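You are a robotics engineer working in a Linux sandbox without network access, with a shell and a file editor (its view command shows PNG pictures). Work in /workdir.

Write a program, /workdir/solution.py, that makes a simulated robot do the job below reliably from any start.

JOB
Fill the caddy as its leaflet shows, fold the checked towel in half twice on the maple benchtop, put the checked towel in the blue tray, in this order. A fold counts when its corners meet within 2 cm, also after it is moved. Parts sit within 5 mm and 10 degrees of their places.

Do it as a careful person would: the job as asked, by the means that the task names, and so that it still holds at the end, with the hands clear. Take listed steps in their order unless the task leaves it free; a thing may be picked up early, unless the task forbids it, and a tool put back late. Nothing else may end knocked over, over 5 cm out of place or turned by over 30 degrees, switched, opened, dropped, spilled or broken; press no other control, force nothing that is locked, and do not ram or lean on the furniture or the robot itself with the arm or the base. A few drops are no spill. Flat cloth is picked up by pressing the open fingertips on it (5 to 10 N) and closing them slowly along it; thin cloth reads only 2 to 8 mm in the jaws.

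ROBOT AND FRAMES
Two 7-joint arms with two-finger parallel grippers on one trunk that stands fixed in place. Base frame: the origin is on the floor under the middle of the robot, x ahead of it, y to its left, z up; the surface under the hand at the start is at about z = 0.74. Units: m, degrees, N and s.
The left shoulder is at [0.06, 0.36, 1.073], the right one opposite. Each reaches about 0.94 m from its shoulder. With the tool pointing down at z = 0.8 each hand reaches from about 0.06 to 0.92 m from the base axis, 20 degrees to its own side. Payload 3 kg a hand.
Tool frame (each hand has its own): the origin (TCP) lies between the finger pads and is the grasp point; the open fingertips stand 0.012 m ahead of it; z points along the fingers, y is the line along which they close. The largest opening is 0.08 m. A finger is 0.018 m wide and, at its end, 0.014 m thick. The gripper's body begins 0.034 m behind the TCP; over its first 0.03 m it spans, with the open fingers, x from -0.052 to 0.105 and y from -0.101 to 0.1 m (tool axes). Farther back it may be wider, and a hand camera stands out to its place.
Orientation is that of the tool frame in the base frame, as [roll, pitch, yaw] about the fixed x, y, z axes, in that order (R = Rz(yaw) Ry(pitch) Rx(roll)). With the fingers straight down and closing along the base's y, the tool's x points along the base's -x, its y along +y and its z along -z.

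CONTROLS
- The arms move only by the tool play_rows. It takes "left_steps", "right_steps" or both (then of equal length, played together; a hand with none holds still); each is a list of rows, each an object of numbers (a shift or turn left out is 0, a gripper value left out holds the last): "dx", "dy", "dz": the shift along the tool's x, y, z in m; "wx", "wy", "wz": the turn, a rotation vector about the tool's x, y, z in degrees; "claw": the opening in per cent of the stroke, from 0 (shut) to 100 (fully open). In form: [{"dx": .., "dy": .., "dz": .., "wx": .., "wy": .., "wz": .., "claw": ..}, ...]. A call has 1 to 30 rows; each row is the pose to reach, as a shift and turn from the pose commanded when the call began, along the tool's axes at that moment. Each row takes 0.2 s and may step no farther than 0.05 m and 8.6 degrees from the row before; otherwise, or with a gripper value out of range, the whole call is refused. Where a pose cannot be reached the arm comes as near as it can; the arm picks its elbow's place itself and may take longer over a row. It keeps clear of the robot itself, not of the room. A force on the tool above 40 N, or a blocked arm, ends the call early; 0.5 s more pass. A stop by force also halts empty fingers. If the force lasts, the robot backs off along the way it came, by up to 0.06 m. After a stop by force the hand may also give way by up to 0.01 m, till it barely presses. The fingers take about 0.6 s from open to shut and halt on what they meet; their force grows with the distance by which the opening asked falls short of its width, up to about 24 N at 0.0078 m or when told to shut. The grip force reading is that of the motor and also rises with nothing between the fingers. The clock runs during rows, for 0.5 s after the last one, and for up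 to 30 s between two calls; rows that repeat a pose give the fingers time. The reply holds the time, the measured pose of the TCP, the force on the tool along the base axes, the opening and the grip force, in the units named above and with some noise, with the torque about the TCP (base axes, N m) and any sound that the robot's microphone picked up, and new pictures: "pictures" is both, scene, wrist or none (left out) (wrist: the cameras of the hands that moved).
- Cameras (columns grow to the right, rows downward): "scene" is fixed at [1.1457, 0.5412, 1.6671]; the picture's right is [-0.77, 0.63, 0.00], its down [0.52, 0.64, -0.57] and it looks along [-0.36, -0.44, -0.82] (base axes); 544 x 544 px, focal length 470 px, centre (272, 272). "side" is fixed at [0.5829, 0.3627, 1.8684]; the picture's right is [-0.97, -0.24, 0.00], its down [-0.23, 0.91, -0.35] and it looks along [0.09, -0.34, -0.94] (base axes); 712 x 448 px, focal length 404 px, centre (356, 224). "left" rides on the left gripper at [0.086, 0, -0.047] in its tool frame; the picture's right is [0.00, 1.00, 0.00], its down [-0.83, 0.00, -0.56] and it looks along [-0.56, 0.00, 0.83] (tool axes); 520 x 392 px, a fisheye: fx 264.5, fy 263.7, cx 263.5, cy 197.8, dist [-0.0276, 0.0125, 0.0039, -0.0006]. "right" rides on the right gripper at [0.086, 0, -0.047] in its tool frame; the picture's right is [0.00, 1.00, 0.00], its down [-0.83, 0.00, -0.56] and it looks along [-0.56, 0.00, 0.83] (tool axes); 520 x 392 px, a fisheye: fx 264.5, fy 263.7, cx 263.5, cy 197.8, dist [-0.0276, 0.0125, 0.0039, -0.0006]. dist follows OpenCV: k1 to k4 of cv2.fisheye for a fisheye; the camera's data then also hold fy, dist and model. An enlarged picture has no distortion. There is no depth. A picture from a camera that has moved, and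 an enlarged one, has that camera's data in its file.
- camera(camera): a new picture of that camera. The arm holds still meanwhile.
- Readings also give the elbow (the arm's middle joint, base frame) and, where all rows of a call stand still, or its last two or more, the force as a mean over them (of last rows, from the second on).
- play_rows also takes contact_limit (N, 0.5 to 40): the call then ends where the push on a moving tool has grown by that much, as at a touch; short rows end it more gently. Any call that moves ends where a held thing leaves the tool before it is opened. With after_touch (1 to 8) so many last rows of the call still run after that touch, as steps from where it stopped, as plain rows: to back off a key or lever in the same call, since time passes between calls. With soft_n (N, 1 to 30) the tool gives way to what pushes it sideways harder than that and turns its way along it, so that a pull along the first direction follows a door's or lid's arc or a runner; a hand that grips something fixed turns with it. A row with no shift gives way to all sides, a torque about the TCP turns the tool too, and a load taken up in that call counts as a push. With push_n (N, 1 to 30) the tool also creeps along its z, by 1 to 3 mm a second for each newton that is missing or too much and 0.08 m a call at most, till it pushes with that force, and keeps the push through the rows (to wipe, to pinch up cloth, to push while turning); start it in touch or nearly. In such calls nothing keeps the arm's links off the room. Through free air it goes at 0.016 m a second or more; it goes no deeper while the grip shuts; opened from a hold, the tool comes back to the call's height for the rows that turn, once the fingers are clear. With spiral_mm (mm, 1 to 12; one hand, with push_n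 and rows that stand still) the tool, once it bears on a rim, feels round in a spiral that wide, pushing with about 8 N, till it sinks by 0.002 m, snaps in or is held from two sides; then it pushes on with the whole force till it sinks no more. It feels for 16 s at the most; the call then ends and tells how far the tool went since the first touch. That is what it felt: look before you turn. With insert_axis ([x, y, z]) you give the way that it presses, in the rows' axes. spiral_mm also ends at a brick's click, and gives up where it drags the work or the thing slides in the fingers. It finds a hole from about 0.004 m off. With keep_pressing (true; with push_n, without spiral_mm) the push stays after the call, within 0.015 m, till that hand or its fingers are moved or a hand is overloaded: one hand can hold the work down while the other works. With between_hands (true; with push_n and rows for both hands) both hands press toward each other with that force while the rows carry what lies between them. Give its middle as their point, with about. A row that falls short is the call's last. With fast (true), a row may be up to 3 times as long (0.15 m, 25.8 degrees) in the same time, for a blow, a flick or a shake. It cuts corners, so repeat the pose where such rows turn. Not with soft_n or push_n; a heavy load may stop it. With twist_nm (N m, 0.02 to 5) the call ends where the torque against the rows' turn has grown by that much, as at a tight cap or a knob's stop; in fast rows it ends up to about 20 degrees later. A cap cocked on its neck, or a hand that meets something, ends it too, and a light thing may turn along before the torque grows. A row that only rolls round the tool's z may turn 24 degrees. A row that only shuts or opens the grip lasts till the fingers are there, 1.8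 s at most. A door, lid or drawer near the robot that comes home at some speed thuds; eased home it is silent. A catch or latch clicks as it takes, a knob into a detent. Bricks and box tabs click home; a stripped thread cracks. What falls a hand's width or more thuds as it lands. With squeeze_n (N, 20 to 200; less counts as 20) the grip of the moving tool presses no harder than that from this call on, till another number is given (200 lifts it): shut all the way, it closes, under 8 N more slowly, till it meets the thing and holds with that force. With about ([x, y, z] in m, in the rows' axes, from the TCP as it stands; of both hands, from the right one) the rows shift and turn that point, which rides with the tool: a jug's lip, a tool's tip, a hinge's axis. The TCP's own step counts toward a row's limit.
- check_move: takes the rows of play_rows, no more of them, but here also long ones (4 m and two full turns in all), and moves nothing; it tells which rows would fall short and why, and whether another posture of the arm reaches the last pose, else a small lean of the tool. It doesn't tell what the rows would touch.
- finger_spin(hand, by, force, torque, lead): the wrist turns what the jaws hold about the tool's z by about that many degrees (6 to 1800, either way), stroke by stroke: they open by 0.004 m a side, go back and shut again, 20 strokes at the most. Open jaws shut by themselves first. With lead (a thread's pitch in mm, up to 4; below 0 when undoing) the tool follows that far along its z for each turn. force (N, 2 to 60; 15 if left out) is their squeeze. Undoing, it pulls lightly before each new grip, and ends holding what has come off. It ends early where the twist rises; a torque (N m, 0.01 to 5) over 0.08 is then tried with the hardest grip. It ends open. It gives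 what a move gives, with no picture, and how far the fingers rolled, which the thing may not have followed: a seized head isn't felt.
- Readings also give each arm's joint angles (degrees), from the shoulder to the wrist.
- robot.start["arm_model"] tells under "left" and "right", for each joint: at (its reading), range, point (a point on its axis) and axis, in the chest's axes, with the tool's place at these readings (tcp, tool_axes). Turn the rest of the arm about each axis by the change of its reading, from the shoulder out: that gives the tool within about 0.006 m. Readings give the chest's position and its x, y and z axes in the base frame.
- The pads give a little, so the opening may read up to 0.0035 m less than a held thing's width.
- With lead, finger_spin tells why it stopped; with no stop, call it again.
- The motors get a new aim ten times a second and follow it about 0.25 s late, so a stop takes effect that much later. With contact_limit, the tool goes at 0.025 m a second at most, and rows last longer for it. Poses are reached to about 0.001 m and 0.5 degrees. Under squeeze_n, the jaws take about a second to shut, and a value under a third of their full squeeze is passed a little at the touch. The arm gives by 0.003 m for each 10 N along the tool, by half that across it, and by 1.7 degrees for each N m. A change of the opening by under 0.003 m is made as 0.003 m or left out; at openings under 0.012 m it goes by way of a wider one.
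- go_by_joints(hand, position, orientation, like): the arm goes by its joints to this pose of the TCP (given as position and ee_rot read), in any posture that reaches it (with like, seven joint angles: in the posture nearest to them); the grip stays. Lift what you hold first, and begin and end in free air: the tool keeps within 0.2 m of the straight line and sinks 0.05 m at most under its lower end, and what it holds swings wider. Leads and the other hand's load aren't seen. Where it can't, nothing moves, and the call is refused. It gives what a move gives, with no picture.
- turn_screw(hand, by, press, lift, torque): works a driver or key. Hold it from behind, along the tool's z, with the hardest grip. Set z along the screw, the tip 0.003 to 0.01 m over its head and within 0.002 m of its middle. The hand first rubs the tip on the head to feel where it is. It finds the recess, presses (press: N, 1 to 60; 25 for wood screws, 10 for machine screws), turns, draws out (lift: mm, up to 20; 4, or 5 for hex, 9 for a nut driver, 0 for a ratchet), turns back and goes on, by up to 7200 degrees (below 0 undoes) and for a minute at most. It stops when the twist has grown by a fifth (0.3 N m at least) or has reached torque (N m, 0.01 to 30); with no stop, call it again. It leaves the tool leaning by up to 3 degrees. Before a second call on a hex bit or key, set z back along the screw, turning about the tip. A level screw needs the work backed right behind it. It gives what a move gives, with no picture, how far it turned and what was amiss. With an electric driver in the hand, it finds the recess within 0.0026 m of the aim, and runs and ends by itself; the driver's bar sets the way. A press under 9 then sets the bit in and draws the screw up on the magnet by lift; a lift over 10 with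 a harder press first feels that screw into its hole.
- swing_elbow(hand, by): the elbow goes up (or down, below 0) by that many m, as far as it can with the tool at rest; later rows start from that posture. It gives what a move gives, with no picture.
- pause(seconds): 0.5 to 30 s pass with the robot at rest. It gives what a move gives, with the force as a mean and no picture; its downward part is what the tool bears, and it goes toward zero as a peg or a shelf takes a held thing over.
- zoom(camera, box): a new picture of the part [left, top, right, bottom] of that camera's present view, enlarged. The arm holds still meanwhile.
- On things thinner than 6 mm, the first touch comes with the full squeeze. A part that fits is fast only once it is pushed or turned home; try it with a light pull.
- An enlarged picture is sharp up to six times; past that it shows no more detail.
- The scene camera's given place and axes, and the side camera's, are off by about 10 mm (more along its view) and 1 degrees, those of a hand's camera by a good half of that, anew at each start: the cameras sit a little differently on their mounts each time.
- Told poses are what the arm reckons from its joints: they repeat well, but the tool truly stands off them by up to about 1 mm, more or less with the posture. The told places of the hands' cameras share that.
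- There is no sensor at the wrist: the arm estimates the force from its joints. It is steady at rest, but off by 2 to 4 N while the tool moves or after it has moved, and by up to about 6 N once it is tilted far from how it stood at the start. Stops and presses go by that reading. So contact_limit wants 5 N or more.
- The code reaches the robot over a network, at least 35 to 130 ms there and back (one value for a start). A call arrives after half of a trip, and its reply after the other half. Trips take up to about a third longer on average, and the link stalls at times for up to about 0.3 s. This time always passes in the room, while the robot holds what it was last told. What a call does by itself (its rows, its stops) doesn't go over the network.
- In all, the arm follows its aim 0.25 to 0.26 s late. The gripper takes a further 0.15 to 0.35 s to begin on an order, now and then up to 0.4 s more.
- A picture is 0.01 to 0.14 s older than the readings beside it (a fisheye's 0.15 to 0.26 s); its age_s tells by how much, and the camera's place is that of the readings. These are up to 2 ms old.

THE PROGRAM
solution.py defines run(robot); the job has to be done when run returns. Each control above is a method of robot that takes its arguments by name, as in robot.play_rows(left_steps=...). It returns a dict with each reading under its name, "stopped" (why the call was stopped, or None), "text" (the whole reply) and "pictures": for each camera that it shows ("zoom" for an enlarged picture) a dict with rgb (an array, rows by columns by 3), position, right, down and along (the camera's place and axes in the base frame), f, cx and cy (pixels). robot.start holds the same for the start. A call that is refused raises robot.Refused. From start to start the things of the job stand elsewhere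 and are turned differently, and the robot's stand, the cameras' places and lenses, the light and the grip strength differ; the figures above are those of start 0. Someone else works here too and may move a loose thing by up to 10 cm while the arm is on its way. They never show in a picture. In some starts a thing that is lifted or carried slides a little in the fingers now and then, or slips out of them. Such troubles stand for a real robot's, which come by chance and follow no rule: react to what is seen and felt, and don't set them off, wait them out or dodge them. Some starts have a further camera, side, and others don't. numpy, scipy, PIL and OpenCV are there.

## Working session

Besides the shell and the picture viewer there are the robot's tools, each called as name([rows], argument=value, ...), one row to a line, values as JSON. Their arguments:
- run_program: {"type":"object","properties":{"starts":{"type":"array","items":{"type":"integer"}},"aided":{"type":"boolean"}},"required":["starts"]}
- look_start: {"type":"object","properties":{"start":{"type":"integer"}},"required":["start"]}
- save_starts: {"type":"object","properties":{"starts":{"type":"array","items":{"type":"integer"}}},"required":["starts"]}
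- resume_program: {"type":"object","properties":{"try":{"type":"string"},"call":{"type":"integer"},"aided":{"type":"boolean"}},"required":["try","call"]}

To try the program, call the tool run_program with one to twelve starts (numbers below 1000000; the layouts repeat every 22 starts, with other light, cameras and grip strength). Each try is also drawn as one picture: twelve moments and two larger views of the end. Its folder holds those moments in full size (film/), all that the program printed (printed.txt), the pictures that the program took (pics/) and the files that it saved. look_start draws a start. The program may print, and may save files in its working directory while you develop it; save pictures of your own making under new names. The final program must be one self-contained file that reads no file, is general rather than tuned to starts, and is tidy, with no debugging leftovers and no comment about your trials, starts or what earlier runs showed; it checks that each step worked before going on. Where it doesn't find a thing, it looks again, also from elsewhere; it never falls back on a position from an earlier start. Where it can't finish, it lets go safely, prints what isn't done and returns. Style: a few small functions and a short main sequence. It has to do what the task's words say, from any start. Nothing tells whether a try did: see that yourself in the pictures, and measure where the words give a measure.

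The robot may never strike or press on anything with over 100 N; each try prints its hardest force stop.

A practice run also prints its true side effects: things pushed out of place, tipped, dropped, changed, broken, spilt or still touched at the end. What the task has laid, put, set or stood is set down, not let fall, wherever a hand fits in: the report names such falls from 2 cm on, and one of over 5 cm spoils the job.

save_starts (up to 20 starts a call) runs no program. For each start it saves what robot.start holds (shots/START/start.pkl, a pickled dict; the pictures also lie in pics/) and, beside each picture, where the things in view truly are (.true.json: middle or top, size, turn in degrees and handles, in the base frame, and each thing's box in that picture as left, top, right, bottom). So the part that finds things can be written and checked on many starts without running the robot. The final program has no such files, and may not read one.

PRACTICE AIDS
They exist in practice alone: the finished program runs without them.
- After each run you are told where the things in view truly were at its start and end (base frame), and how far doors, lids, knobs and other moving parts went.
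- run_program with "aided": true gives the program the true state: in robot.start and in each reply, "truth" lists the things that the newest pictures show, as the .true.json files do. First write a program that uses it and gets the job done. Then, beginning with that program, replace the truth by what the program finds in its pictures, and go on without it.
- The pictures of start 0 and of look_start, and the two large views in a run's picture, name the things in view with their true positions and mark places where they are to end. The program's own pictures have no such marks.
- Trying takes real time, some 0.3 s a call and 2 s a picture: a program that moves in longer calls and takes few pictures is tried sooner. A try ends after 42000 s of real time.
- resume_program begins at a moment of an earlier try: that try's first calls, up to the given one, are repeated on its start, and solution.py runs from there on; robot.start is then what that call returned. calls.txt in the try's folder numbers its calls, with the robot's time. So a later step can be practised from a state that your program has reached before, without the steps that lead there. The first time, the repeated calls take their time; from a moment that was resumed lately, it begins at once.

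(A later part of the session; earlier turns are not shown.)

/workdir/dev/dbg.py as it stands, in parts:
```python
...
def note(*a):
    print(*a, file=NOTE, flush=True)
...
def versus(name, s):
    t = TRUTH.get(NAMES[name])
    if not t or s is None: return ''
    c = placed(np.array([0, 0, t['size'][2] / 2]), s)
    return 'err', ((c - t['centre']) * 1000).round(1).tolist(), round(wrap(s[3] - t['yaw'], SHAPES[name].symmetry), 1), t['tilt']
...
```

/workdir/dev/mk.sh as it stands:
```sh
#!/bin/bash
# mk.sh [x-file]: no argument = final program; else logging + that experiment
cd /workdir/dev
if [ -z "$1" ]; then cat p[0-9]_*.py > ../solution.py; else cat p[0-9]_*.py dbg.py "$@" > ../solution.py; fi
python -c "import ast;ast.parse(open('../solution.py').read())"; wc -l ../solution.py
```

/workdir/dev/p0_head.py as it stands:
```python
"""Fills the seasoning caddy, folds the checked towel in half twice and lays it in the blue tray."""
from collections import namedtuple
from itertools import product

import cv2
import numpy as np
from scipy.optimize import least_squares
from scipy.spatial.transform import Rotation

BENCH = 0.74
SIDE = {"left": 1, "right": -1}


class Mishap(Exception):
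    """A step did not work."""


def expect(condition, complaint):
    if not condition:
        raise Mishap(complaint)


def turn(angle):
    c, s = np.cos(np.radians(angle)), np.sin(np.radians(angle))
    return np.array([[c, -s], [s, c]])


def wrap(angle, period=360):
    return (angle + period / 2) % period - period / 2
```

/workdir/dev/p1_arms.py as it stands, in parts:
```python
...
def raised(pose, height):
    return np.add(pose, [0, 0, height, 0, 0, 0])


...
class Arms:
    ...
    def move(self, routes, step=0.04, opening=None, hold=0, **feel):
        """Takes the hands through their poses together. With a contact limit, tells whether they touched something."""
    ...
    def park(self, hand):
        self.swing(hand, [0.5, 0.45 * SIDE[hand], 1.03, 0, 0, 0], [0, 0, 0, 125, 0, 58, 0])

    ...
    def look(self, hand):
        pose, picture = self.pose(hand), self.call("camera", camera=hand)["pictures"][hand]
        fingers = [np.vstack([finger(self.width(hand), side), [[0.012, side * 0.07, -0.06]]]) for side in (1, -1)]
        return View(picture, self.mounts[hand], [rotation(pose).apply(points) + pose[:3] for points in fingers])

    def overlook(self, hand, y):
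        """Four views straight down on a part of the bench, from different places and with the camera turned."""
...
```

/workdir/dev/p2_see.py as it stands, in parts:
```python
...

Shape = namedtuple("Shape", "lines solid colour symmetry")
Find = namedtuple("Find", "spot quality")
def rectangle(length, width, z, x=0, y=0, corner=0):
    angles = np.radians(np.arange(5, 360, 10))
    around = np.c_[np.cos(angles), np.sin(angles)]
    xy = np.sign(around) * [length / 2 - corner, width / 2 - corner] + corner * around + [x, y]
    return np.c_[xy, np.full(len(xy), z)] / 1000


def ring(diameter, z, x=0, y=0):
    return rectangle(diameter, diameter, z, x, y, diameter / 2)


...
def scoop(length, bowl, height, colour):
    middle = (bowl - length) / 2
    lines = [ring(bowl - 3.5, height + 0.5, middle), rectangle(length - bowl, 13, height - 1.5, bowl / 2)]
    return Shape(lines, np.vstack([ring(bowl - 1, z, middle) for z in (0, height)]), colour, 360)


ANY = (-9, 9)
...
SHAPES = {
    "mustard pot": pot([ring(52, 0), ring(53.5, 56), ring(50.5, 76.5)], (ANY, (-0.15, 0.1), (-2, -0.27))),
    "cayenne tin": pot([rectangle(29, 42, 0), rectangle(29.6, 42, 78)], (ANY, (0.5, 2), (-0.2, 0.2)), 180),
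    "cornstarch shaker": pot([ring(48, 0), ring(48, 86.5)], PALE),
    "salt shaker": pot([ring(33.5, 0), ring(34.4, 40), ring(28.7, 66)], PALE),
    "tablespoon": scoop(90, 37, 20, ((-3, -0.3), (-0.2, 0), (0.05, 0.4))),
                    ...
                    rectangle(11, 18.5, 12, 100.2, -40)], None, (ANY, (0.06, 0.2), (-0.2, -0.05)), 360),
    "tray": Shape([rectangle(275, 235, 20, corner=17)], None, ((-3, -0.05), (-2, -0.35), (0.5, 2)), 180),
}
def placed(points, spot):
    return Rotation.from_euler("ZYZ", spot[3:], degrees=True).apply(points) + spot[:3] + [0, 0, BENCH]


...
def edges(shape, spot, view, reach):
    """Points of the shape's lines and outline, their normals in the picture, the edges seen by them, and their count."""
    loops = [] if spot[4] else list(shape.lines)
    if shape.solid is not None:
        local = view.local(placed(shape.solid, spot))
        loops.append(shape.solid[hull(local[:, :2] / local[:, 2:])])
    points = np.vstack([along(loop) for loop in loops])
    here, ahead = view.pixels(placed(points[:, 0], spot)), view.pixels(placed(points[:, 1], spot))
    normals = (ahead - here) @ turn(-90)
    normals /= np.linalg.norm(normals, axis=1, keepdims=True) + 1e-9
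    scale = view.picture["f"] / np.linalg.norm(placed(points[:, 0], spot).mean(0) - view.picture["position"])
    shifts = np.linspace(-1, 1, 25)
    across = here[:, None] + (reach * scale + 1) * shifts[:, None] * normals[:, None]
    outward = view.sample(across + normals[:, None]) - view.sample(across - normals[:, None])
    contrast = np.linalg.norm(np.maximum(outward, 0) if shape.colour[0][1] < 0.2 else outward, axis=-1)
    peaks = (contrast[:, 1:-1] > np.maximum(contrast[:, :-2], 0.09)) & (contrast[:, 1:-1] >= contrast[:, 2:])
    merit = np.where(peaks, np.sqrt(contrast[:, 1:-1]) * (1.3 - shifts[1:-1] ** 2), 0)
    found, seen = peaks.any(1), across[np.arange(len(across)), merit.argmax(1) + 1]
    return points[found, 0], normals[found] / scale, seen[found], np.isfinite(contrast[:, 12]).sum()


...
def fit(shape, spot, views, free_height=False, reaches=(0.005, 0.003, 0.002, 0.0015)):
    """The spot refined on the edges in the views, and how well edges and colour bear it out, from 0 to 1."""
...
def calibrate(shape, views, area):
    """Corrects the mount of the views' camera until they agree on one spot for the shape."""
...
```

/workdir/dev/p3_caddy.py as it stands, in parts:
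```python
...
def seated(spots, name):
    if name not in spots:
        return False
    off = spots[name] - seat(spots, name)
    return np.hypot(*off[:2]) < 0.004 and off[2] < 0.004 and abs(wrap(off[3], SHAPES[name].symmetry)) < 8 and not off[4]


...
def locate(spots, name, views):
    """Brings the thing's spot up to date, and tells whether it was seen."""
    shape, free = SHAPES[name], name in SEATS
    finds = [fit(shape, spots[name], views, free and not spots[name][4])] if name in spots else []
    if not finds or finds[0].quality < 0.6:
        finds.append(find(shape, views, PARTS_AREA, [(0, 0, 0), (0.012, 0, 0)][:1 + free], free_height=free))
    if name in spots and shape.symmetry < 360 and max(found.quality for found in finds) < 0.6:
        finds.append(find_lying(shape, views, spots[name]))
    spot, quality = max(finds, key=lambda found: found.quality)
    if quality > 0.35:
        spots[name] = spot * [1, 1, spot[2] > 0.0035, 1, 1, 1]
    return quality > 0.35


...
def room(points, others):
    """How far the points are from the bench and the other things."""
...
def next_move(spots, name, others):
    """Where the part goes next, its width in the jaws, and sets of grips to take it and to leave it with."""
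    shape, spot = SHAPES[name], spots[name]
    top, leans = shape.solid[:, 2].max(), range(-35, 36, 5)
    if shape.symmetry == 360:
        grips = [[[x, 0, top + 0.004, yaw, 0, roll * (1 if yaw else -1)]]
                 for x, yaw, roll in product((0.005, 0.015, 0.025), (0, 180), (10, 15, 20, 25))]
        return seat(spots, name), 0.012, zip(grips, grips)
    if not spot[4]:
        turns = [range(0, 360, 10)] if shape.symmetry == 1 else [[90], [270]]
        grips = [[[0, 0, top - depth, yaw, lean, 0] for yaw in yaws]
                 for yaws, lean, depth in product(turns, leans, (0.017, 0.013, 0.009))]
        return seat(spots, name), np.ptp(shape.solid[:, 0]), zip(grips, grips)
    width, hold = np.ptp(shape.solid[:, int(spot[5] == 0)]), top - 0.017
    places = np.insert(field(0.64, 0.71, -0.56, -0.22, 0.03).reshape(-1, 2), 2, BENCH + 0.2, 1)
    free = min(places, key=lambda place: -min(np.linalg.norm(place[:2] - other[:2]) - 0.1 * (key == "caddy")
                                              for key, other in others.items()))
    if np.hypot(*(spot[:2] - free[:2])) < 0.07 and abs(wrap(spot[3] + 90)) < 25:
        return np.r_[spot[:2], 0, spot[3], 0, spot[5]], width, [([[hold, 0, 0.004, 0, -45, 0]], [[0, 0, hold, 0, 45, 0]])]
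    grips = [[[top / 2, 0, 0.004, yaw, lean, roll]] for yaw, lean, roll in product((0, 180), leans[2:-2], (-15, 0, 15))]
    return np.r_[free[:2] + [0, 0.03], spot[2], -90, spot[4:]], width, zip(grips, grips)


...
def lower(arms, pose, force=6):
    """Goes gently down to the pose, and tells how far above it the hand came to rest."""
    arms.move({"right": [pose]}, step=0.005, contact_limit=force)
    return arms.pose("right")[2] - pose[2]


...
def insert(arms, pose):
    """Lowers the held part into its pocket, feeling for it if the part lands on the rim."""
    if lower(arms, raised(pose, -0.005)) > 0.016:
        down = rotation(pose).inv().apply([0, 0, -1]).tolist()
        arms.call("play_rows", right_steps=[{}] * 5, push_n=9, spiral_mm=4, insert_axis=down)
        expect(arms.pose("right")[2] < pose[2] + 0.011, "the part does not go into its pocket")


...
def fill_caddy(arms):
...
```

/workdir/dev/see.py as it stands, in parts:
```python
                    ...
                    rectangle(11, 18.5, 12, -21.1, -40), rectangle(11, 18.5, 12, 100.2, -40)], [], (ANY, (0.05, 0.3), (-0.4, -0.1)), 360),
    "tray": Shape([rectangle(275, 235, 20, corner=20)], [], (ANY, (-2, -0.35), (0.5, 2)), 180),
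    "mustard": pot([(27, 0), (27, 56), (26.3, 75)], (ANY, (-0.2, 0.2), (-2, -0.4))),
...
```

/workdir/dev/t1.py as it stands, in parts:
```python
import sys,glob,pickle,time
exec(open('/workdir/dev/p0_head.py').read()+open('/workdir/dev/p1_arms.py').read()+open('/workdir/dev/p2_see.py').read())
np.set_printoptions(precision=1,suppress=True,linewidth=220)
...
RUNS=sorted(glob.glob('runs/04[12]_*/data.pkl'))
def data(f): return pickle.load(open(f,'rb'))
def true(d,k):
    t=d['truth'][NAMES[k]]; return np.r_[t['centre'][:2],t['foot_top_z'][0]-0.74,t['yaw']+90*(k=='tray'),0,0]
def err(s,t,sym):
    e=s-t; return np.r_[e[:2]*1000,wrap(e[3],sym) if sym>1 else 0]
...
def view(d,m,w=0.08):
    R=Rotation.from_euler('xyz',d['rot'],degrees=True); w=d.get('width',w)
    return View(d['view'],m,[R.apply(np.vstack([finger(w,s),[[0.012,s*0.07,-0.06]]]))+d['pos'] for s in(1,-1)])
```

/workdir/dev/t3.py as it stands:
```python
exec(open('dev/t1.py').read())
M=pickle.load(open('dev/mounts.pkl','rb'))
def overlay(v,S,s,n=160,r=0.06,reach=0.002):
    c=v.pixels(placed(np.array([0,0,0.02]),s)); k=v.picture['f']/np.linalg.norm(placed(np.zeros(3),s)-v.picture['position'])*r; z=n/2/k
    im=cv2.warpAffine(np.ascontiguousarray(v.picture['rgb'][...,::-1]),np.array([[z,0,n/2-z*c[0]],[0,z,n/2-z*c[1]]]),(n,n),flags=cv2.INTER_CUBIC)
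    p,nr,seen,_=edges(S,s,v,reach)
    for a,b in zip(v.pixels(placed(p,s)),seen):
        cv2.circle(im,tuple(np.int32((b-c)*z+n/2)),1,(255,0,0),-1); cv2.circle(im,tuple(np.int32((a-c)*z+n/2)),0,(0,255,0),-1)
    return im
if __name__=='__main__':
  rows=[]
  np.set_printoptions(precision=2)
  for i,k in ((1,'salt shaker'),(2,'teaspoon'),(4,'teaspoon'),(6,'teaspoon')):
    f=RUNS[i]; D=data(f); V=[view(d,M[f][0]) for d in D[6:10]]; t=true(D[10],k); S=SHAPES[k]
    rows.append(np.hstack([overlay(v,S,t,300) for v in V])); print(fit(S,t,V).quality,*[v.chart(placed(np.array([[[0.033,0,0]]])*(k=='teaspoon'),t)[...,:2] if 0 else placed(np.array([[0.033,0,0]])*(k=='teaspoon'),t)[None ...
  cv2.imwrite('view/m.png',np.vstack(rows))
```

```bash
cd /workdir; grep -v ' look ' runs/044_start10/note.txt | sed 's/np.float64//g' | cut -c1-230; cat runs/044_start10/printed.txt runs/044_start19/printed.txt; grep -E 'lower|spiral|!!|insert' runs/044_start19/note.txt | cut -c1-330
```

```text
   locate caddy True [  0.854  -0.351   0.    261.732   0.      0.   ] 0.75 err [0.1, -0.0, 0.0] 0.7 0
   locate mustard pot True [ 0.697 -0.291 -0.     0.     0.     0.   ] 0.86 err [0.4, -0.2, 0.0] 0.0 0
   locate cayenne tin True [  0.72   -0.172  -0.    128.807   0.      0.   ] 0.93 err [-0.8, -0.2, 0.0] -0.2 0
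   locate cornstarch shaker True [ 0.712 -0.375 -0.     0.     0.     0.   ] 0.73 err [1.3, -0.5, 0.0] 0.0 0
   locate salt shaker True [ 0.792 -0.12  -0.     0.     0.     0.   ] 0.87 err [-0.5, -0.3, 0.0] 0.0 0
   locate tablespoon True [  0.61   -0.281  -0.    281.216   0.      0.   ] 0.85 err [-0.3, -1.0, 0.0] 0.2 0
   locate teaspoon True [  0.627  -0.079  -0.    301.665   0.      0.   ] 0.59 err [-1.8, -0.4, 0.0] -1.3 0
   plan_move mustard pot [  0.697  -0.291   0.799 -40.     20.      0.   ] [  0.897  -0.267   0.805 -18.268  20.      0.   ]
   confirm mustard pot 0.93 [-0.7  0.7  0.   0. ] err [-0.4, 0.5, 0.0] 0.0 0
   confirm mustard pot 0.96 [ 1.5 -0.4  0.   0. ] err [1.2, 0.1, 0.0] 0.0 0
   lower 0.2 0.069
   confirm caddy 0.81 [ 0.1 -0.9  0.   0.2] err [0.2, -1.0, 0.0] 0.9 0
22 62.4 ['lower', 'insert'] stopped in row 8 (right hand): the force on the tool changed by as much as was asked; the commanded pose now l 
   lower 4.9 0.0525
   confirm mustard pot 0.91 [ 0.5 -0.   0.   0. ] err [-0.0, -0.5, 0.0] -0.1 0
   plan_move cayenne tin [  0.72   -0.172   0.809  38.807 -10.      0.   ] [  0.888  -0.331   0.815 171.939 -10.      0.   ]
   confirm cayenne tin 0.97 [ 0.2 -0.3  0.  -0.2] err [-0.6, -0.5, 0.0] -0.3 0
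   confirm cayenne tin 0.99 [0.2 0.5 0.  0.4] err [-0.4, 0.0, 0.0] 0.1 0
   lower 0.0 0.0455
   confirm caddy 0.55 [-0.6 -0.2  0.  -0.4] err [-0.4, -1.2, 0.0] 0.6 0
36 86.3 ['lower', 'insert'] stopped in row 8 (right hand): the force on the tool changed by as much as was asked; the commanded pose now l 
   lower 5.3 0.0305
   confirm cayenne tin 0.97 [ 0.9 -0.8  0.   0. ] err [-0.0, -0.2, 0.0] -0.4 0
   plan_move cornstarch shaker [ 0.712 -0.375  0.809 50.    20.     0.   ] [ 0.878 -0.393  0.816 51.561 20.     0.   ]
   confirm cornstarch shaker 0.73 [-1.8 -0.1  0.   0. ] err [-0.5, -0.7, 0.0] 0.0 0
   confirm cornstarch shaker 0.81 [-0.1 -0.3  0.   0. ] err [-0.6, -1.0, 0.0] 0.0 0
   lower -0.1 0.0635
   confirm caddy 0.62 [-0.2  0.7  0.   0.1] err [-0.5, -0.4, 0.0] 0.6 0
50 109.8 ['lower', 'insert'] stopped in row 5 (right hand): the force on the tool changed by as much as was asked; the commanded pose now l 
   lower 20.1 0.0485
51 126.8 ['insert', 'move_part']  t: 126.8
left_position: [0.5, 0.4492, 1.0299]
left_ee_rot: [-179.9, 0.0, -180.0]
left_contact_force: [-0.3, -0.8, 0.0]
left_mean force: [0.11, -1.16, -0.93]
left_torque: [0.02, 0.19, -0.13]
left_gripper_width: 0.08
left_grip_force: 0.1
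left_joint angles: [-14.2, -14.0, 2.6, 140.6, 0.9, 53.4, -12.1]
left_elbow: [0.064, 0.3571, 1.4]
right_position: [0.8682, -0.3952, 0.8163]
right_ee_rot: [-178.7, 20
   confirm cornstarch shaker 0.84 [-5.7 -0.2  0.   0. ] err [-0.8, -1.2, 0.0] -0.4 0
   locate caddy True [  0.851  -0.35    0.    260.687   0.      0.   ] 0.75 err [0.5, -0.4, 0.0] 0.7 0
   locate mustard pot True [  0.896  -0.267   0.004 261.939   0.      0.   ] 0.75 err [-0.2, 0.4, -1.6] -0.1 0
   locate cayenne tin True [  0.885  -0.331   0.006 261.123   0.      0.   ] 0.83 err [0.1, -0.0, -0.2] 0.1 0
   locate cornstarch shaker True [  0.873  -0.391   0.006 261.613   0.      0.   ] 0.71 err [0.4, 0.0, -0.4] -0.4 0
   locate salt shaker True [ 0.792 -0.12  -0.     0.     0.     0.   ] 0.9 err [-0.6, -0.4, 0.0] 0.0 0
   locate tablespoon True [  0.61   -0.281  -0.    281.19    0.      0.   ] 0.82 err [-0.2, -1.1, 0.0] 0.2 0
   locate teaspoon True [  0.627  -0.079  -0.    301.706   0.      0.   ] 0.57 err [-1.7, 0.0, 0.0] -1.3 0
   plan_move salt shaker [ 0.792 -0.12   0.789 40.    15.     0.   ] [ 0.864 -0.454  0.795 40.687 15.     0.   ]
   confirm salt shaker 0.9 [ 0.7 -1.   0.   0. ] err [0.1, -1.3, 0.0] 0.0 0
   confirm salt shaker 0.89 [-0.1  1.2  0.   0. ] err [-0.0, -0.1, 0.0] 0.0 0
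   lower 0.6 0.05
   confirm caddy 0.45 [-1.2 -0.3  0.  -0.1] err [-0.7, -0.7, 0.0] 0.6 0
73 174.6 ['lower', 'insert'] stopped in row 8 (right hand): the force on the tool changed by as much as was asked; the commanded pose now l 
   lower 5.2 0.0302
   confirm salt shaker 0.9 [-0.2 -0.7  0.   0. ] err [0.3, -0.4, 0.0] -0.4 0
   plan_move tablespoon [  0.613  -0.296   0.764 101.19    0.     15.   ] [ 0.818 -0.296  0.77  80.616  0.    15.   ]
   confirm tablespoon 0.86 [ 0.4  0.4  0.  -0.2] err [0.2, -0.7, 0.0] 0.0 0
   confirm tablespoon 0.79 [-0.4  0.4  0.  -0.1] err [-0.2, -0.3, 0.0] -0.1 0
   lower 0.7 0.0283
   confirm caddy 0.46 [1.  0.5 0.  0.1] err [0.2, -0.2, 0.0] 0.7 0
87 197.0 ['lower', 'insert'] stopped in row 8 (right hand): the force on the tool changed by as much as was asked; the commanded pose now l 
   lower 10.4 0.0112
   confirm tablespoon 0.71 [ 0.8 -0.5  0.   0.3] err [-0.2, -1.2, 0.0] 1.0 0
   plan_move teaspoon [  0.635  -0.092   0.76  121.706   0.     10.   ] [ 0.798 -0.421  0.766 80.742  0.    10.   ]
   confirm teaspoon 0.79 [ 1.9 -1.1  0.   1. ] err [0.2, -1.0, 0.0] -0.3 0
   confirm teaspoon 0.72 [-0.6 -0.3  0.  -0.2] err [-0.4, -1.3, 0.0] -0.5 0
   lower -0.6 0.0283
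   confirm caddy 0.56 [-0.9 -0.2  0.  -0.2] err [-0.7, -0.3, 0.0] 0.6 0
101 219.6 ['lower', 'insert'] stopped in row 8 (right hand): the force on the tool changed by as much as was asked; the commanded pose now l 
   lower 6.4 0.011
   confirm teaspoon 0.58 [-2.  -0.   0.  -0.4] err [-1.4, -0.8, 0.0] -0.9 0
   locate caddy True [  0.85   -0.35    0.    260.542   0.      0.   ] 0.65 err [0.5, -0.5, 0.0] 0.5 0
   locate mustard pot True [  0.896  -0.267   0.005 261.939   0.      0.   ] 0.76 err [0.8, 0.4, -1.0] -0.1 0
   locate cayenne tin True [  0.885  -0.331   0.006 259.776   0.      0.   ] 0.76 err [0.1, -0.1, 0.2] -0.2 0
   locate cornstarch shaker True [  0.873  -0.391   0.006 261.613   0.      0.   ] 0.74 err [-0.1, 0.0, -0.3] -0.4 0
   locate salt shaker True [  0.863  -0.454   0.006 260.616   0.      0.   ] 0.66 err [1.2, 0.6, 0.4] -0.4 0
   locate tablespoon True [  0.822  -0.28    0.006 259.864   0.      0.   ] 0.6 err [0.1, 0.2, -0.4] -0.1 0
   locate teaspoon True [  0.799  -0.407   0.    257.156   0.      0.   ] 0.47 err [-0.2, -2.5, -6.0] -3.8 0
real 279 sim 240.6
real 240 sim 204.0
   lower -0.2 0.0691
22 62.9 ['lower', 'insert'] stopped in row 8 (right hand): the force on the tool changed by as much as was asked; the commanded pose now l 
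   lower 4.6 0.0526
   lower -0.1 0.0456
37 93.4 ['lower', 'insert'] stopped in row 8 (right hand): the force on the tool changed by as much as was asked; the commanded pose now l 
   lower 4.0 0.0305
   lower 0.2 0.0634
51 116.0 ['lower', 'insert'] stopped in row 8 (right hand): the force on the tool changed by as much as was asked; the commanded pose now l 
   lower 5.1 0.049
   lower -0.1 0.0499
65 137.3 ['lower', 'insert'] stopped in row 8 (right hand): the force on the tool changed by as much as was asked; the commanded pose now l 
   lower 5.0 0.0302
   lower 0.6 0.0283
79 159.9 ['lower', 'insert'] stopped in row 8 (right hand): the force on the tool changed by as much as was asked; the commanded pose now l 
   lower 7.1 0.0108
   lower 0.2 0.0276
93 182.2 ['lower', 'insert'] stopped in row 8 (right hand): the force on the tool changed by as much as was asked; the commanded pose now l 
   lower 6.3 0.011
```

```bash
cd /workdir; python - <<'EOF'
exec(open('dev/t1.py').read())
D=data('runs/044_start10/data.pkl')
np.set_printoptions(precision=4)
for i,d in enumerate(D):
    if 45<=d['n']<=56: print(i,d['n'],d['who'][:2],d['pos'],d['rot'],d['width'],d['truth']['cornstarch shaker'])
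ims=[d['view']['rgb'][...,::-1] for d in D if d['n'] in(48,49,20,21,71,72) ]
print(len(ims)); cv2.imwrite('view/m.png',np.hstack(ims))
EOF
```

```text
14 48 ['confirm', 'move_part'] [0.8786, -0.3931, 0.8496] [-179.9, 20.2, -128.9] 0.0485 {'name': 'cornstarch shaker', 'centre': [0.879, -0.391, 0.823], 'size': [0.049, 0.049, 0.086], 'yaw': -101.0, 'tilt': 0, 'foot_top_z': [0.78, 0.866]}
15 54 ['confirm', 'move_part'] [0.867, -0.3936, 0.9232] [-179.6, 20.0, -124.3] 0.0555 {'name': 'cornstarch shaker', 'centre': [0.873, -0.391, 0.789], 'size': [0.049, 0.049, 0.086], 'yaw': -98.0, 'tilt': 0, 'foot_top_z': [0.746, 0.832]}
16 56 ['overlook', 'fill_caddy'] [0.6997, -0.2799, 0.9801] [179.7, -30.0, 100.3] 0.08 {'name': 'cornstarch shaker', 'centre': [0.873, -0.391, 0.789], 'size': [0.049, 0.049, 0.086], 'yaw': -98.0, 'tilt': 0, 'foot_top_z': [0.746, 0.832]}
3
```

View /workdir/view/m.png

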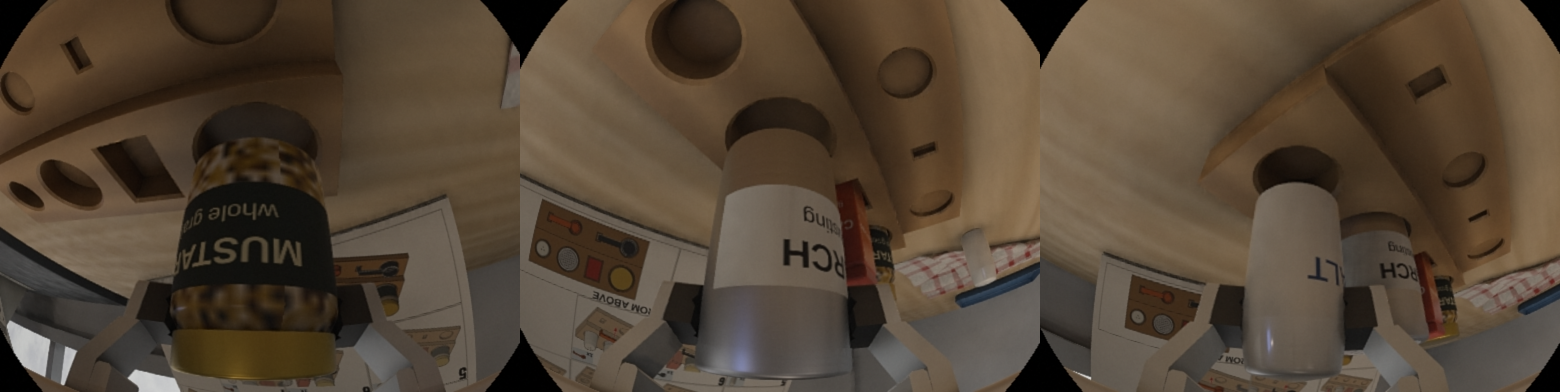

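```bash
cd /workdir; python - <<'EOF'
exec(open('dev/t3.py').read().split("if __name__")[0])
rows=[]
for f in ('runs/044_start10/data.pkl','runs/044_start19/data.pkl'):
    D=data(f); V=[view(d,d['mount']) for d in D[-5:]]; t=true(D[-1],'teaspoon'); S=SHAPES['teaspoon']
    rows.append(np.hstack([overlay(v,S,t,300,0.05) for v in V]))
    for k in('teaspoon','tablespoon'):
      t=true(D[-1],k); S=SHAPES[k]
      print(k,[(h,round(fit(S,t+[0,0,h/1000,0,0,0],V[1:]).quality,2)) for h in(-6,-3,0,3,6)])
cv2.imwrite('view/m.png',np.vstack(rows))
EOF
```

```text
teaspoon [(-6, np.float64(0.47)), (-3, np.float64(0.46)), (0, np.float64(0.41)), (3, np.float64(0.41)), (6, np.float64(0.33))]
tablespoon [(-6, np.float64(0.43)), (-3, np.float64(0.59)), (0, np.float64(0.61)), (3, np.float64(0.56)), (6, np.float64(0.5))]
teaspoon [(-6, np.float64(0.4)), (-3, np.float64(0.42)), (0, np.float64(0.44)), (3, np.float64(0.38)), (6, np.float64(0.38))]
tablespoon [(-6, np.float64(0.45)), (-3, np.float64(0.57)), (0, np.float64(0.64)), (3, np.float64(0.58)), (6, np.float64(0.49))]
```

View /workdir/view/m.png

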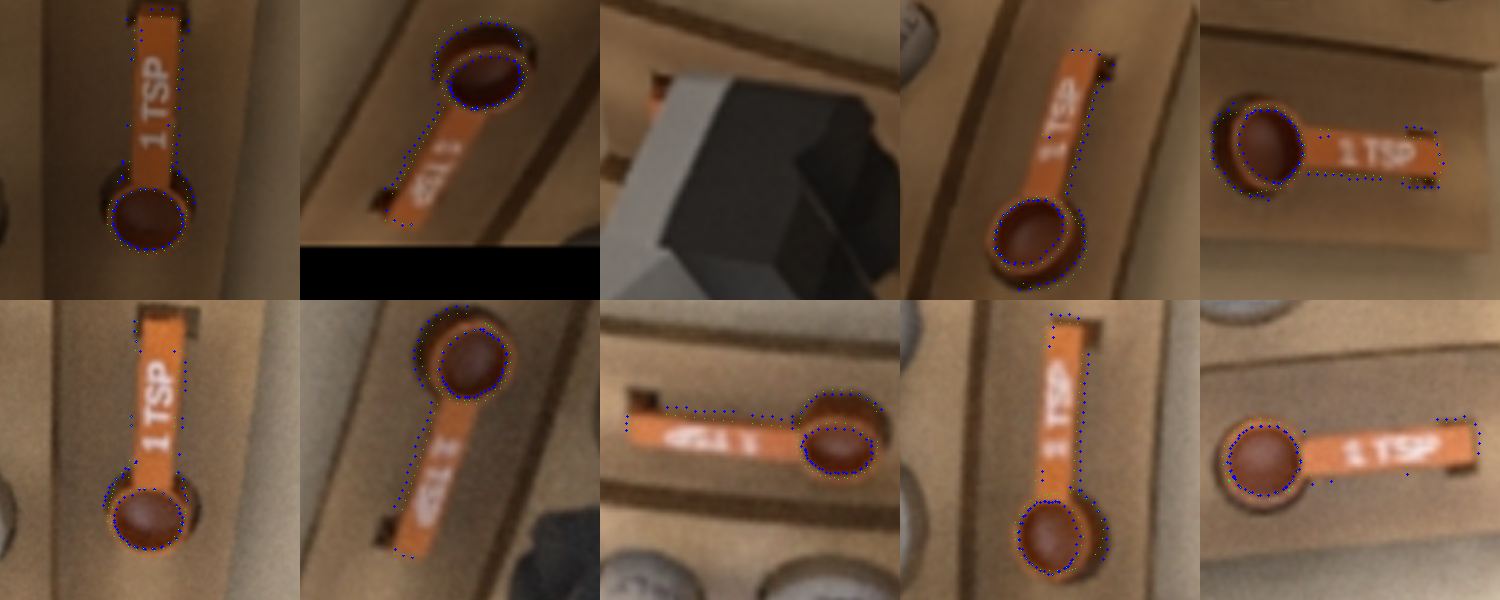

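```bash
cd /workdir; python - <<'EOF'
s=open('dev/p2_see.py').read()
s=s.replace("np.linalg.norm(np.maximum(outward, 0) if shape.colour[0][1] < 0.2 else outward, axis=-1)","np.linalg.norm(outward, axis=-1) * (outward[..., 2] > 0 if shape.lettered else 1)")
s=s.replace('"lines solid colour symmetry")','"lines solid colour symmetry lettered", defaults=[False])').replace("for z in (0, height)]), colour, 360)","for z in (0, height)]), colour, 360, True)")
s=s.replace("((-3, -0.05), (-2, -0.35), (0.5, 2))","(ANY, (-2, -0.35), (0.5, 2))")
open('dev/p2_see.py','w').write(s)
s=open('dev/p3_caddy.py').read()
s=s.replace('''    if lower(arms, raised(pose, -0.005)) > 0.016:
''','''    if all(lower(arms, raised(pose, -0.005), force) > 0.015 for force in (6, 15)):
''')
s=s.replace("if shape.symmetry == 360:\n        grips","if shape.lettered:\n        grips").replace("and shape.symmetry < 360 and max(","and free and not shape.lettered and max(")
open('dev/p3_caddy.py','w').write(s)
EOF
python - <<'EOF'
exec(open('dev/t3.py').read().split("if __name__")[0])
import itertools
for dh,w,ri in ((1.5,13,3.5),(1,12.5,3.5),(1,12,3.5),(0.5,12,3)):
  def scoop(length, bowl, height, colour):
    middle = (bowl - length) / 2
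    lines = [ring(bowl - ri, height + 0.5, middle), rectangle(length - bowl, w, height - dh, bowl / 2)]
    return Shape(lines, np.vstack([ring(bowl - 1, z, middle) for z in (0, height)]), colour, 360,True)
  for k,dims in(('teaspoon',(79,26,16)),('tablespoon',(90,37,20))):
    S=scoop(*dims,SHAPES[k].colour); E=[];F=[]
    for f in RUNS+['runs/044_start10/data.pkl','runs/044_start19/data.pkl']:
        D=data(f); new='044' in f; m=D[0]['mount'] if new else M[f][0]
        for out,ds in((E,D[-4:] if new else [d for d in D if d['tag']=='end']),(F,D[:4] if new else D[6:10])):
            t=true(ds[-1],k); s,q=fit(S,t+[.001,-.001,.002,1,0,0],[view(d,m,0.08 if out is F else .02) for d in ds],True); out.append(np.r_[err(s,t,360),(s[2]-t[2])*1000,q*100])
    print(dh,w,k[:4],'seated',np.mean(E,0),np.std(E,0),'loose',np.mean(F,0),np.std(F,0))
EOF
```

```text
1.5 13 teas seated [ 0.5 -0.7 -1.2 -3.7 54.7] [0.6 0.9 0.7 1.1 3.6] loose [-0.3  0.4  0.3 -0.7 69.5] [0.7 1.3 0.6 1.6 5. ]
1.5 13 tabl seated [ 0.3  0.6 -0.2 -1.7 63.3] [0.6 0.6 0.3 1.1 6. ] loose [-0.2 -0.   0.3 -0.2 77.8] [0.5 0.7 0.3 0.6 4.8]
1 12.5 teas seated [ 0.2 -0.8 -1.8 -3.8 54.1] [0.5 0.8 0.7 1.1 3.8] loose [-0.2  0.5  0.4 -0.9 66.2] [0.7 1.3 0.6 1.7 5.1]
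1 12.5 tabl seated [ 0.2  0.6 -0.6 -1.9 62.6] [0.5 0.6 0.4 1.  5.8] loose [-0.2 -0.1  0.4 -0.4 76.1] [0.5 0.7 0.5 0.7 4.9]
1 12 teas seated [ 0.1 -0.7 -2.3 -3.7 54.2] [0.5 0.7 0.9 1.1 3.1] loose [-0.1  0.6  0.5 -1.  64.5] [0.7 1.2 0.6 1.5 5. ]
1 12 tabl seated [ 0.1  0.7 -0.8 -2.  60.9] [0.6 0.6 0.4 1.1 5.2] loose [-0.3 -0.1  0.3 -0.4 73.6] [0.5 0.6 0.6 0.8 5.4]
0.5 12 teas seated [ 0.1 -0.8 -2.3 -4.2 51.7] [0.5 0.9 1.  1.1 3.5] loose [-0.2  0.7  0.5 -1.4 63.4] [0.7 1.1 0.6 1.3 5.2]
0.5 12 tabl seated [ 0.1  0.8 -0.8 -2.4 60.4] [0.6 0.6 0.4 1.1 4.7] loose [-0.3  0.1  0.3 -0.9 73.8] [0.6 0.6 0.6 0.8 4.9]
```

```bash
cd /workdir
python - <<'EOF'
s=open('dev/p3_caddy.py').read()
s=s.replace('''    if quality > 0.35:
        spots[name] = spot * [1, 1, spot[2] > 0.0035, 1, 1, 1]
    return quality > 0.35
''','''    if free and not spot[4]:
        on_caddy = room(placed(np.zeros(3), spot * [1, 1, 0, 1, 1, 1]) + [0, 0, 0.006], {"caddy": spots["caddy"]}) < 0
        spot[2] = max(spot[2], 0.006) * on_caddy
    if quality > 0.35:
        spots[name] = spot
    return quality > 0.35
''').replace("off[2] < 0.004 and","off[2] < 0.0035 and")
open('dev/p3_caddy.py','w').write(s)
EOF
cat > dev/x1.py <<'EOF'
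@logged_run
def run(robot):
    arms = Arms(robot)
    arms.park("right"); arms.park("left")
    try: fill_caddy(arms)
    except Mishap as m: print('FAILED', m)
    arms.move({"right": [[0.68, 0.04, 1.0, 90, -25, 0]]}, hold=2); arms.look("right")
    arms.park("right")
    note('tray', *versus('tray', calibrate(SHAPES["tray"], arms.overlook("left", 0.39), (0.5, 1.05, 0.1, 0.7)) - [0, 0, 0, 90, 0, 0]), arms.mounts['left'] * 1000, arms.mounts['right'] * 1000)
    arms.move({"left": [[0.70, 0.12, 1.0, -90, -25, 0]]}, hold=2); arms.look("left")
EOF
dev/mk.sh x1.py; cat > dev/sum.sh <<'EOF'
#!/bin/bash
for d in /workdir/runs/$1_*; do echo "== $(basename $d) $(cat $d/printed.txt | tr '\n' ' ' | cut -c1-400)"; awk '/^   lower/{printf "%s ",$2} END{print ""}' $d/note.txt; grep -E '!!|False|^tray|spiral|left the tool' $d/note.txt | cut -c1-200; echo "surveys: $(grep -c 'locate caddy' $d/note.txt)"; done
EOF
chmod +x dev/sum.sh
```

```text
644 ../solution.py
```

run_program(starts=[0,1,2,3,5,7], aided=true)

```text
start 0: the program ran to its end; ended at 680 s after 312 calls; force stops 0; side effects: none; picture: runs/045_start0/film.png
truly, at the start (base frame, m): seasoning caddy middle [0.854, -0.351, 0.753], turned -96.0 degrees; wholegrain mustard pot middle [0.711, -0.284, 0.778], turned -96.0 degrees; cayenne tin middle [0.701, -0.11, 0.779], turned -48.0 degrees; cornstarch shaker middle [0.715, -0.362, 0.783], turned -67.0 degrees; small salt shaker middle [0.79, -0.112, 0.774], turned -52.0 degrees; tablespoon scoop middle [0.592, -0.322, 0.75], turned -74.0 degrees; teaspoon scoop middle [0.576, -0.168, 0.748], turned -74.0 degrees; checked towel middle [0.767, 0.066, 0.745], its own corners [[0.588, 0.21, 0.744], [0.809, 0.107, 0.763], [0.916,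 -0.11, 0.741], [0.9, 0.207, 0.741]], 65% lying open; maple benchtop top [0.93, 0.0, 0.74], turned -90.0 degrees; linen tray top [0.786, 0.396, 0.744], turned -85.0 degrees; blue tray middle [0.786, 0.396, 0.75], turned -85.0 degrees
truly, at the end (base frame, m): seasoning caddy middle [0.855, -0.352, 0.753], turned -96.0 degrees; wholegrain mustard pot middle [0.894, -0.265, 0.784], turned -81.0 degrees; cayenne tin middle [0.887, -0.33, 0.785], turned 84.0 degrees; cornstarch shaker middle [0.881, -0.391, 0.789], turned -63.0 degrees; small salt shaker middle [0.875, -0.454, 0.78], turned -46.0 degrees; tablespoon scoop middle [0.555, -0.388, 0.75], turned -71.0 degrees; teaspoon scoop middle [0.576, -0.168, 0.748], turned -74.0 degrees; checked towel middle [0.767, 0.066, 0.745], its own corners [[0.588, 0.21, 0.744], [0.809, 0.107, 0.763], [0.916, -0.11, 0.741], [0.9, 0.207, 0.741]], 65% lying open; maple benchtop top [0.93, 0.0, 0.74], turned -90.0 degrees; linen tray top [0.786, 0.396, 0.744], turned -85.0 degrees; blue tray middle [0.786, 0.396, 0.75], turned -85.0 degrees
Looking again: stopped in row 8 (right hand): the held thing left the tool; the commanded pose is now the measured one.
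Looking again: the fingers missed the tablespoon.
Looking again: the fingers missed the tablespoon.
Looking again: the fingers missed the tablespoon.
Looking again: the fingers missed the tablespoon.
Looking again: the fingers missed the tablespoon.
Looking again: the fingers missed the tablespoon.
Looking again: the fingers missed the tablespoon.
Looking again: the fingers missed the tablespoon.
Looking again: the fingers missed the tablespoon.
Looking again: the fingers missed the tablespoon.
Looking again: the fingers missed the tablespoon.
Looking again: the fingers missed the tablespoon.
Looking again: the fingers missed the tablespoon.
FAILED not in the caddy: tablespoon, teaspoon
real 711 sim 680.0

start 1: the program ran to its end; ended at 249 s after 120 calls; force stops 0; side effects: none; picture: runs/045_start1/film.png
truly, at the start (base frame, m): seasoning caddy middle [0.838, -0.261, 0.753], turned -85.0 degrees; wholegrain mustard pot middle [0.705, -0.28, 0.778], turned -72.0 degrees; cayenne tin middle [0.695, -0.071, 0.779], turned -66.0 degrees; cornstarch shaker middle [0.713, -0.38, 0.783], turned -80.0 degrees; small salt shaker middle [0.694, -0.204, 0.774], turned -77.0 degrees; tablespoon scoop middle [0.626, -0.34, 0.75], turned -76.0 degrees; teaspoon scoop middle [0.616, -0.163, 0.748], turned -85.0 degrees; checked towel middle [0.767, 0.066, 0.745], its own corners [[0.588, 0.21, 0.744], [0.809, 0.107, 0.763], [0.916, -0.11, 0.741], [0.9, 0.207, 0.741]], 65% lying open; maple benchtop top [0.93, 0.0, 0.74], turned -90.0 degrees; linen tray top [0.862, 0.413, 0.744], turned -119.0 degrees
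truly, at the end (base frame, m): seasoning caddy middle [0.838, -0.261, 0.753], turned -85.0 degrees; wholegrain mustard pot middle [0.86, -0.169, 0.784], turned -67.0 degrees; cayenne tin middle [0.864, -0.233, 0.785], turned 95.0 degrees; cornstarch shaker middle [0.872, -0.295, 0.789], turned -84.0 degrees; small salt shaker middle [0.877, -0.356, 0.78], turned -72.0 degrees; tablespoon scoop middle [0.794, -0.201, 0.756], turned -84.0 degrees; teaspoon scoop middle [0.805, -0.327, 0.756], turned -88.0 degrees; checked towel middle [0.767, 0.066, 0.745], its own corners [[0.588, 0.21, 0.744], [0.809, 0.107, 0.763], [0.916, -0.11, 0.741], [0.9, 0.207, 0.741]], 65% lying open; maple benchtop top [0.93, 0.0, 0.74], turned -90.0 degrees; linen tray top [0.862, 0.413, 0.744], turned -119.0 degrees; blue tray middle [0.862, 0.413, 0.75], turned -119.0 degrees
real 308 sim 249.2

start 2: the program ran to its end; ended at 243 s after 119 calls; force stops 0; side effects: none; picture: runs/045_start2/film.png
truly, at the start (base frame, m): seasoning caddy middle [0.846, -0.319, 0.753], turned -87.0 degrees; wholegrain mustard pot middle [0.698, -0.28, 0.778], turned -85.0 degrees; cayenne tin middle [0.778, -0.135, 0.779], turned -55.0 degrees; cornstarch shaker middle [0.716, -0.409, 0.783], turned -77.0 degrees; small salt shaker middle [0.7, -0.209, 0.774], turned -97.0 degrees; tablespoon scoop middle [0.637, -0.378, 0.75], turned -100.0 degrees; teaspoon scoop middle [0.608, -0.05, 0.748], turned -96.0 degrees; checked towel middle [0.767, 0.066, 0.745], its own corners [[0.588, 0.21, 0.744], [0.809, 0.107, 0.763], [0.916, -0.11, 0.741], [0.9, 0.207, 0.741]], 65% lying open; maple benchtop top [0.93, 0.0, 0.74], turned -90.0 degrees; linen tray top [0.789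, 0.417, 0.744], turned -80.0 degrees
truly, at the end (base frame, m): seasoning caddy middle [0.846, -0.32, 0.753], turned -87.0 degrees; wholegrain mustard pot middle [0.872, -0.229, 0.784], turned -81.0 degrees; cayenne tin middle [0.876, -0.294, 0.785], turned 93.0 degrees; cornstarch shaker middle [0.879, -0.355, 0.789], turned -74.0 degrees; small salt shaker middle [0.881, -0.418, 0.78], turned -95.0 degrees; tablespoon scoop middle [0.804, -0.258, 0.756], turned -88.0 degrees; teaspoon scoop middle [0.81, -0.384, 0.754], turned -87.0 degrees; checked towel middle [0.767, 0.066, 0.745], its own corners [[0.588, 0.21, 0.744], [0.809, 0.107, 0.763], [0.916, -0.11, 0.741], [0.9, 0.207, 0.741]], 65% lying open; maple benchtop top [0.93, 0.0, 0.74], turned -90.0 degrees; linen tray top [0.789, 0.417, 0.744], turned -80.0 degrees; blue tray middle [0.789, 0.417, 0.75], turned -80.0 degrees
real 307 sim 243.0

start 3: the program ran to its end; ended at 239 s after 117 calls; force stops 0; side effects: none; picture: runs/045_start3/film.png
truly, at the start (base frame, m): seasoning caddy middle [0.837, -0.319, 0.753], turned -80.0 degrees; wholegrain mustard pot middle [0.697, -0.28, 0.778], turned -114.0 degrees; cayenne tin middle [0.709, -0.11, 0.779], turned -46.0 degrees; cornstarch shaker middle [0.671, -0.402, 0.783], turned -80.0 degrees; small salt shaker middle [0.681, -0.201, 0.774], turned -84.0 degrees; tablespoon scoop middle [0.606, -0.319, 0.75], turned -92.0 degrees; teaspoon scoop middle [0.603, -0.184, 0.748], turned -118.0 degrees; checked towel middle [0.767, 0.066, 0.745], its own corners [[0.588, 0.21, 0.744], [0.809, 0.107, 0.763], [0.916, -0.11, 0.741], [0.9, 0.207, 0.741]], 65% lying open; maple benchtop top [0.93, 0.0, 0.74], turned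 -90.0 degrees; linen tray top [0.817, 0.377, 0.744], turned -87.0 degrees; blue tray middle [0.817, 0.377, 0.75], turned -87.0 degrees
truly, at the end (base frame, m): seasoning caddy middle [0.838, -0.319, 0.753], turned -80.0 degrees; wholegrain mustard pot middle [0.852, -0.226, 0.784], turned -123.0 degrees; cayenne tin middle [0.863, -0.289, 0.785], turned 101.0 degrees; cornstarch shaker middle [0.874, -0.35, 0.789], turned -79.0 degrees; small salt shaker middle [0.885, -0.411, 0.78], turned -78.0 degrees; tablespoon scoop middle [0.788, -0.264, 0.756], turned -80.0 degrees; teaspoon scoop middle [0.809, -0.388, 0.754], turned -81.0 degrees; checked towel middle [0.767, 0.066, 0.745], its own corners [[0.588, 0.21, 0.744], [0.809, 0.107, 0.763], [0.916, -0.11, 0.741], [0.9, 0.207, 0.741]], 65% lying open; maple benchtop top [0.93, 0.0, 0.74], turned -90.0 degrees; linen tray top [0.817, 0.377, 0.744], turned -87.0 degrees; blue tray middle [0.817, 0.377, 0.75], turned -87.0 degrees
real 289 sim 239.3

start 5: the program ran to its end; ended at 266 s after 130 calls; force stops 0; side effects: none; picture: runs/045_start5/film.png
truly, at the start (base frame, m): seasoning caddy middle [0.848, -0.282, 0.753], turned -81.0 degrees; wholegrain mustard pot middle [0.704, -0.285, 0.778], turned -104.0 degrees; cayenne tin middle [0.664, -0.042, 0.779], turned -100.0 degrees; cornstarch shaker middle [0.664, -0.399, 0.783], turned -84.0 degrees; small salt shaker middle [0.723, -0.211, 0.774], turned -81.0 degrees; tablespoon scoop middle [0.582, -0.285, 0.75], turned -104.0 degrees; teaspoon scoop middle [0.651, -0.176, 0.748], turned -73.0 degrees; checked towel middle [0.767, 0.067, 0.745], its own corners [[0.588, 0.21, 0.744], [0.809, 0.107, 0.763], [0.916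, -0.11, 0.741], [0.9, 0.208, 0.741]], 65% lying open; maple benchtop top [0.93, 0.0, 0.74], turned -90.0 degrees; linen tray top [0.749, 0.403, 0.744], turned -82.0 degrees; blue tray middle [0.749, 0.403, 0.75], turned -82.0 degrees
truly, at the end (base frame, m): seasoning caddy middle [0.848, -0.282, 0.753], turned -81.0 degrees; wholegrain mustard pot middle [0.863, -0.187, 0.784], turned -104.0 degrees; cayenne tin middle [0.874, -0.251, 0.785], turned 100.0 degrees; cornstarch shaker middle [0.885, -0.312, 0.789], turned -84.0 degrees; small salt shaker middle [0.894, -0.374, 0.78], turned -81.0 degrees; tablespoon scoop middle [0.799, -0.225, 0.756], turned -80.0 degrees; teaspoon scoop middle [0.82, -0.351, 0.754], turned -79.0 degrees; checked towel middle [0.767, 0.067, 0.745], its own corners [[0.588, 0.21, 0.744], [0.809, 0.107, 0.763], [0.916, -0.11, 0.741], [0.9, 0.208, 0.741]], 65% lying open; maple benchtop top [0.93, 0.0, 0.74], turned -90.0 degrees; linen tray top [0.749, 0.403, 0.744], turned -82.0 degrees; blue tray middle [0.749, 0.403, 0.75], turned -82.0 degrees
Looking again: the tablespoon is not where it should be.
real 320 sim 266.0

start 7: the program ran to its end; ended at 252 s after 117 calls; force stops 0; side effects: none; picture: runs/045_start7/film.png
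truly, at the start (base frame, m): seasoning caddy middle [0.837, -0.329, 0.753], turned -87.0 degrees; wholegrain mustard pot middle [0.716, -0.293, 0.778], turned -95.0 degrees; cayenne tin middle [0.696, -0.191, 0.779], turned -79.0 degrees; cornstarch shaker middle [0.683, -0.403, 0.783], turned -62.0 degrees; small salt shaker middle [0.812, -0.12, 0.774], turned -103.0 degrees; tablespoon scoop middle [0.609, -0.322, 0.75], turned -99.0 degrees; teaspoon scoop middle [0.662, -0.043, 0.748], turned -107.0 degrees; checked towel middle [0.767, 0.066, 0.745], its own corners [[0.588, 0.21, 0.744], [0.809, 0.107, 0.763], [0.916, -0.11, 0.741], [0.9, 0.207, 0.741]], 65% lying open; maple benchtop top [0.93, 0.0, 0.74], turned -90.0 degrees; linen tray top [0.757, 0.422, 0.744], turned -62.0 degrees
truly, at the end (base frame, m): seasoning caddy middle [0.836, -0.329, 0.753], turned -87.0 degrees; wholegrain mustard pot middle [0.862, -0.237, 0.784], turned -92.0 degrees; cayenne tin middle [0.866, -0.303, 0.785], turned 93.0 degrees; cornstarch shaker middle [0.868, -0.363, 0.789], turned -60.0 degrees; small salt shaker middle [0.873, -0.427, 0.78], turned -110.0 degrees; tablespoon scoop middle [0.794, -0.268, 0.756], turned -86.0 degrees; teaspoon scoop middle [0.799, -0.393, 0.754], turned -87.0 degrees; checked towel middle [0.767, 0.066, 0.745], its own corners [[0.588, 0.21, 0.744], [0.809, 0.107, 0.763], [0.916, -0.11, 0.741], [0.9, 0.207, 0.741]], 65% lying open; maple benchtop top [0.93, 0.0, 0.74], turned -90.0 degrees; linen tray top [0.757, 0.422, 0.744], turned -62.0 degrees; blue tray middle [0.757, 0.422, 0.75], turned -62.0 degrees
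real 311 sim 251.5
```

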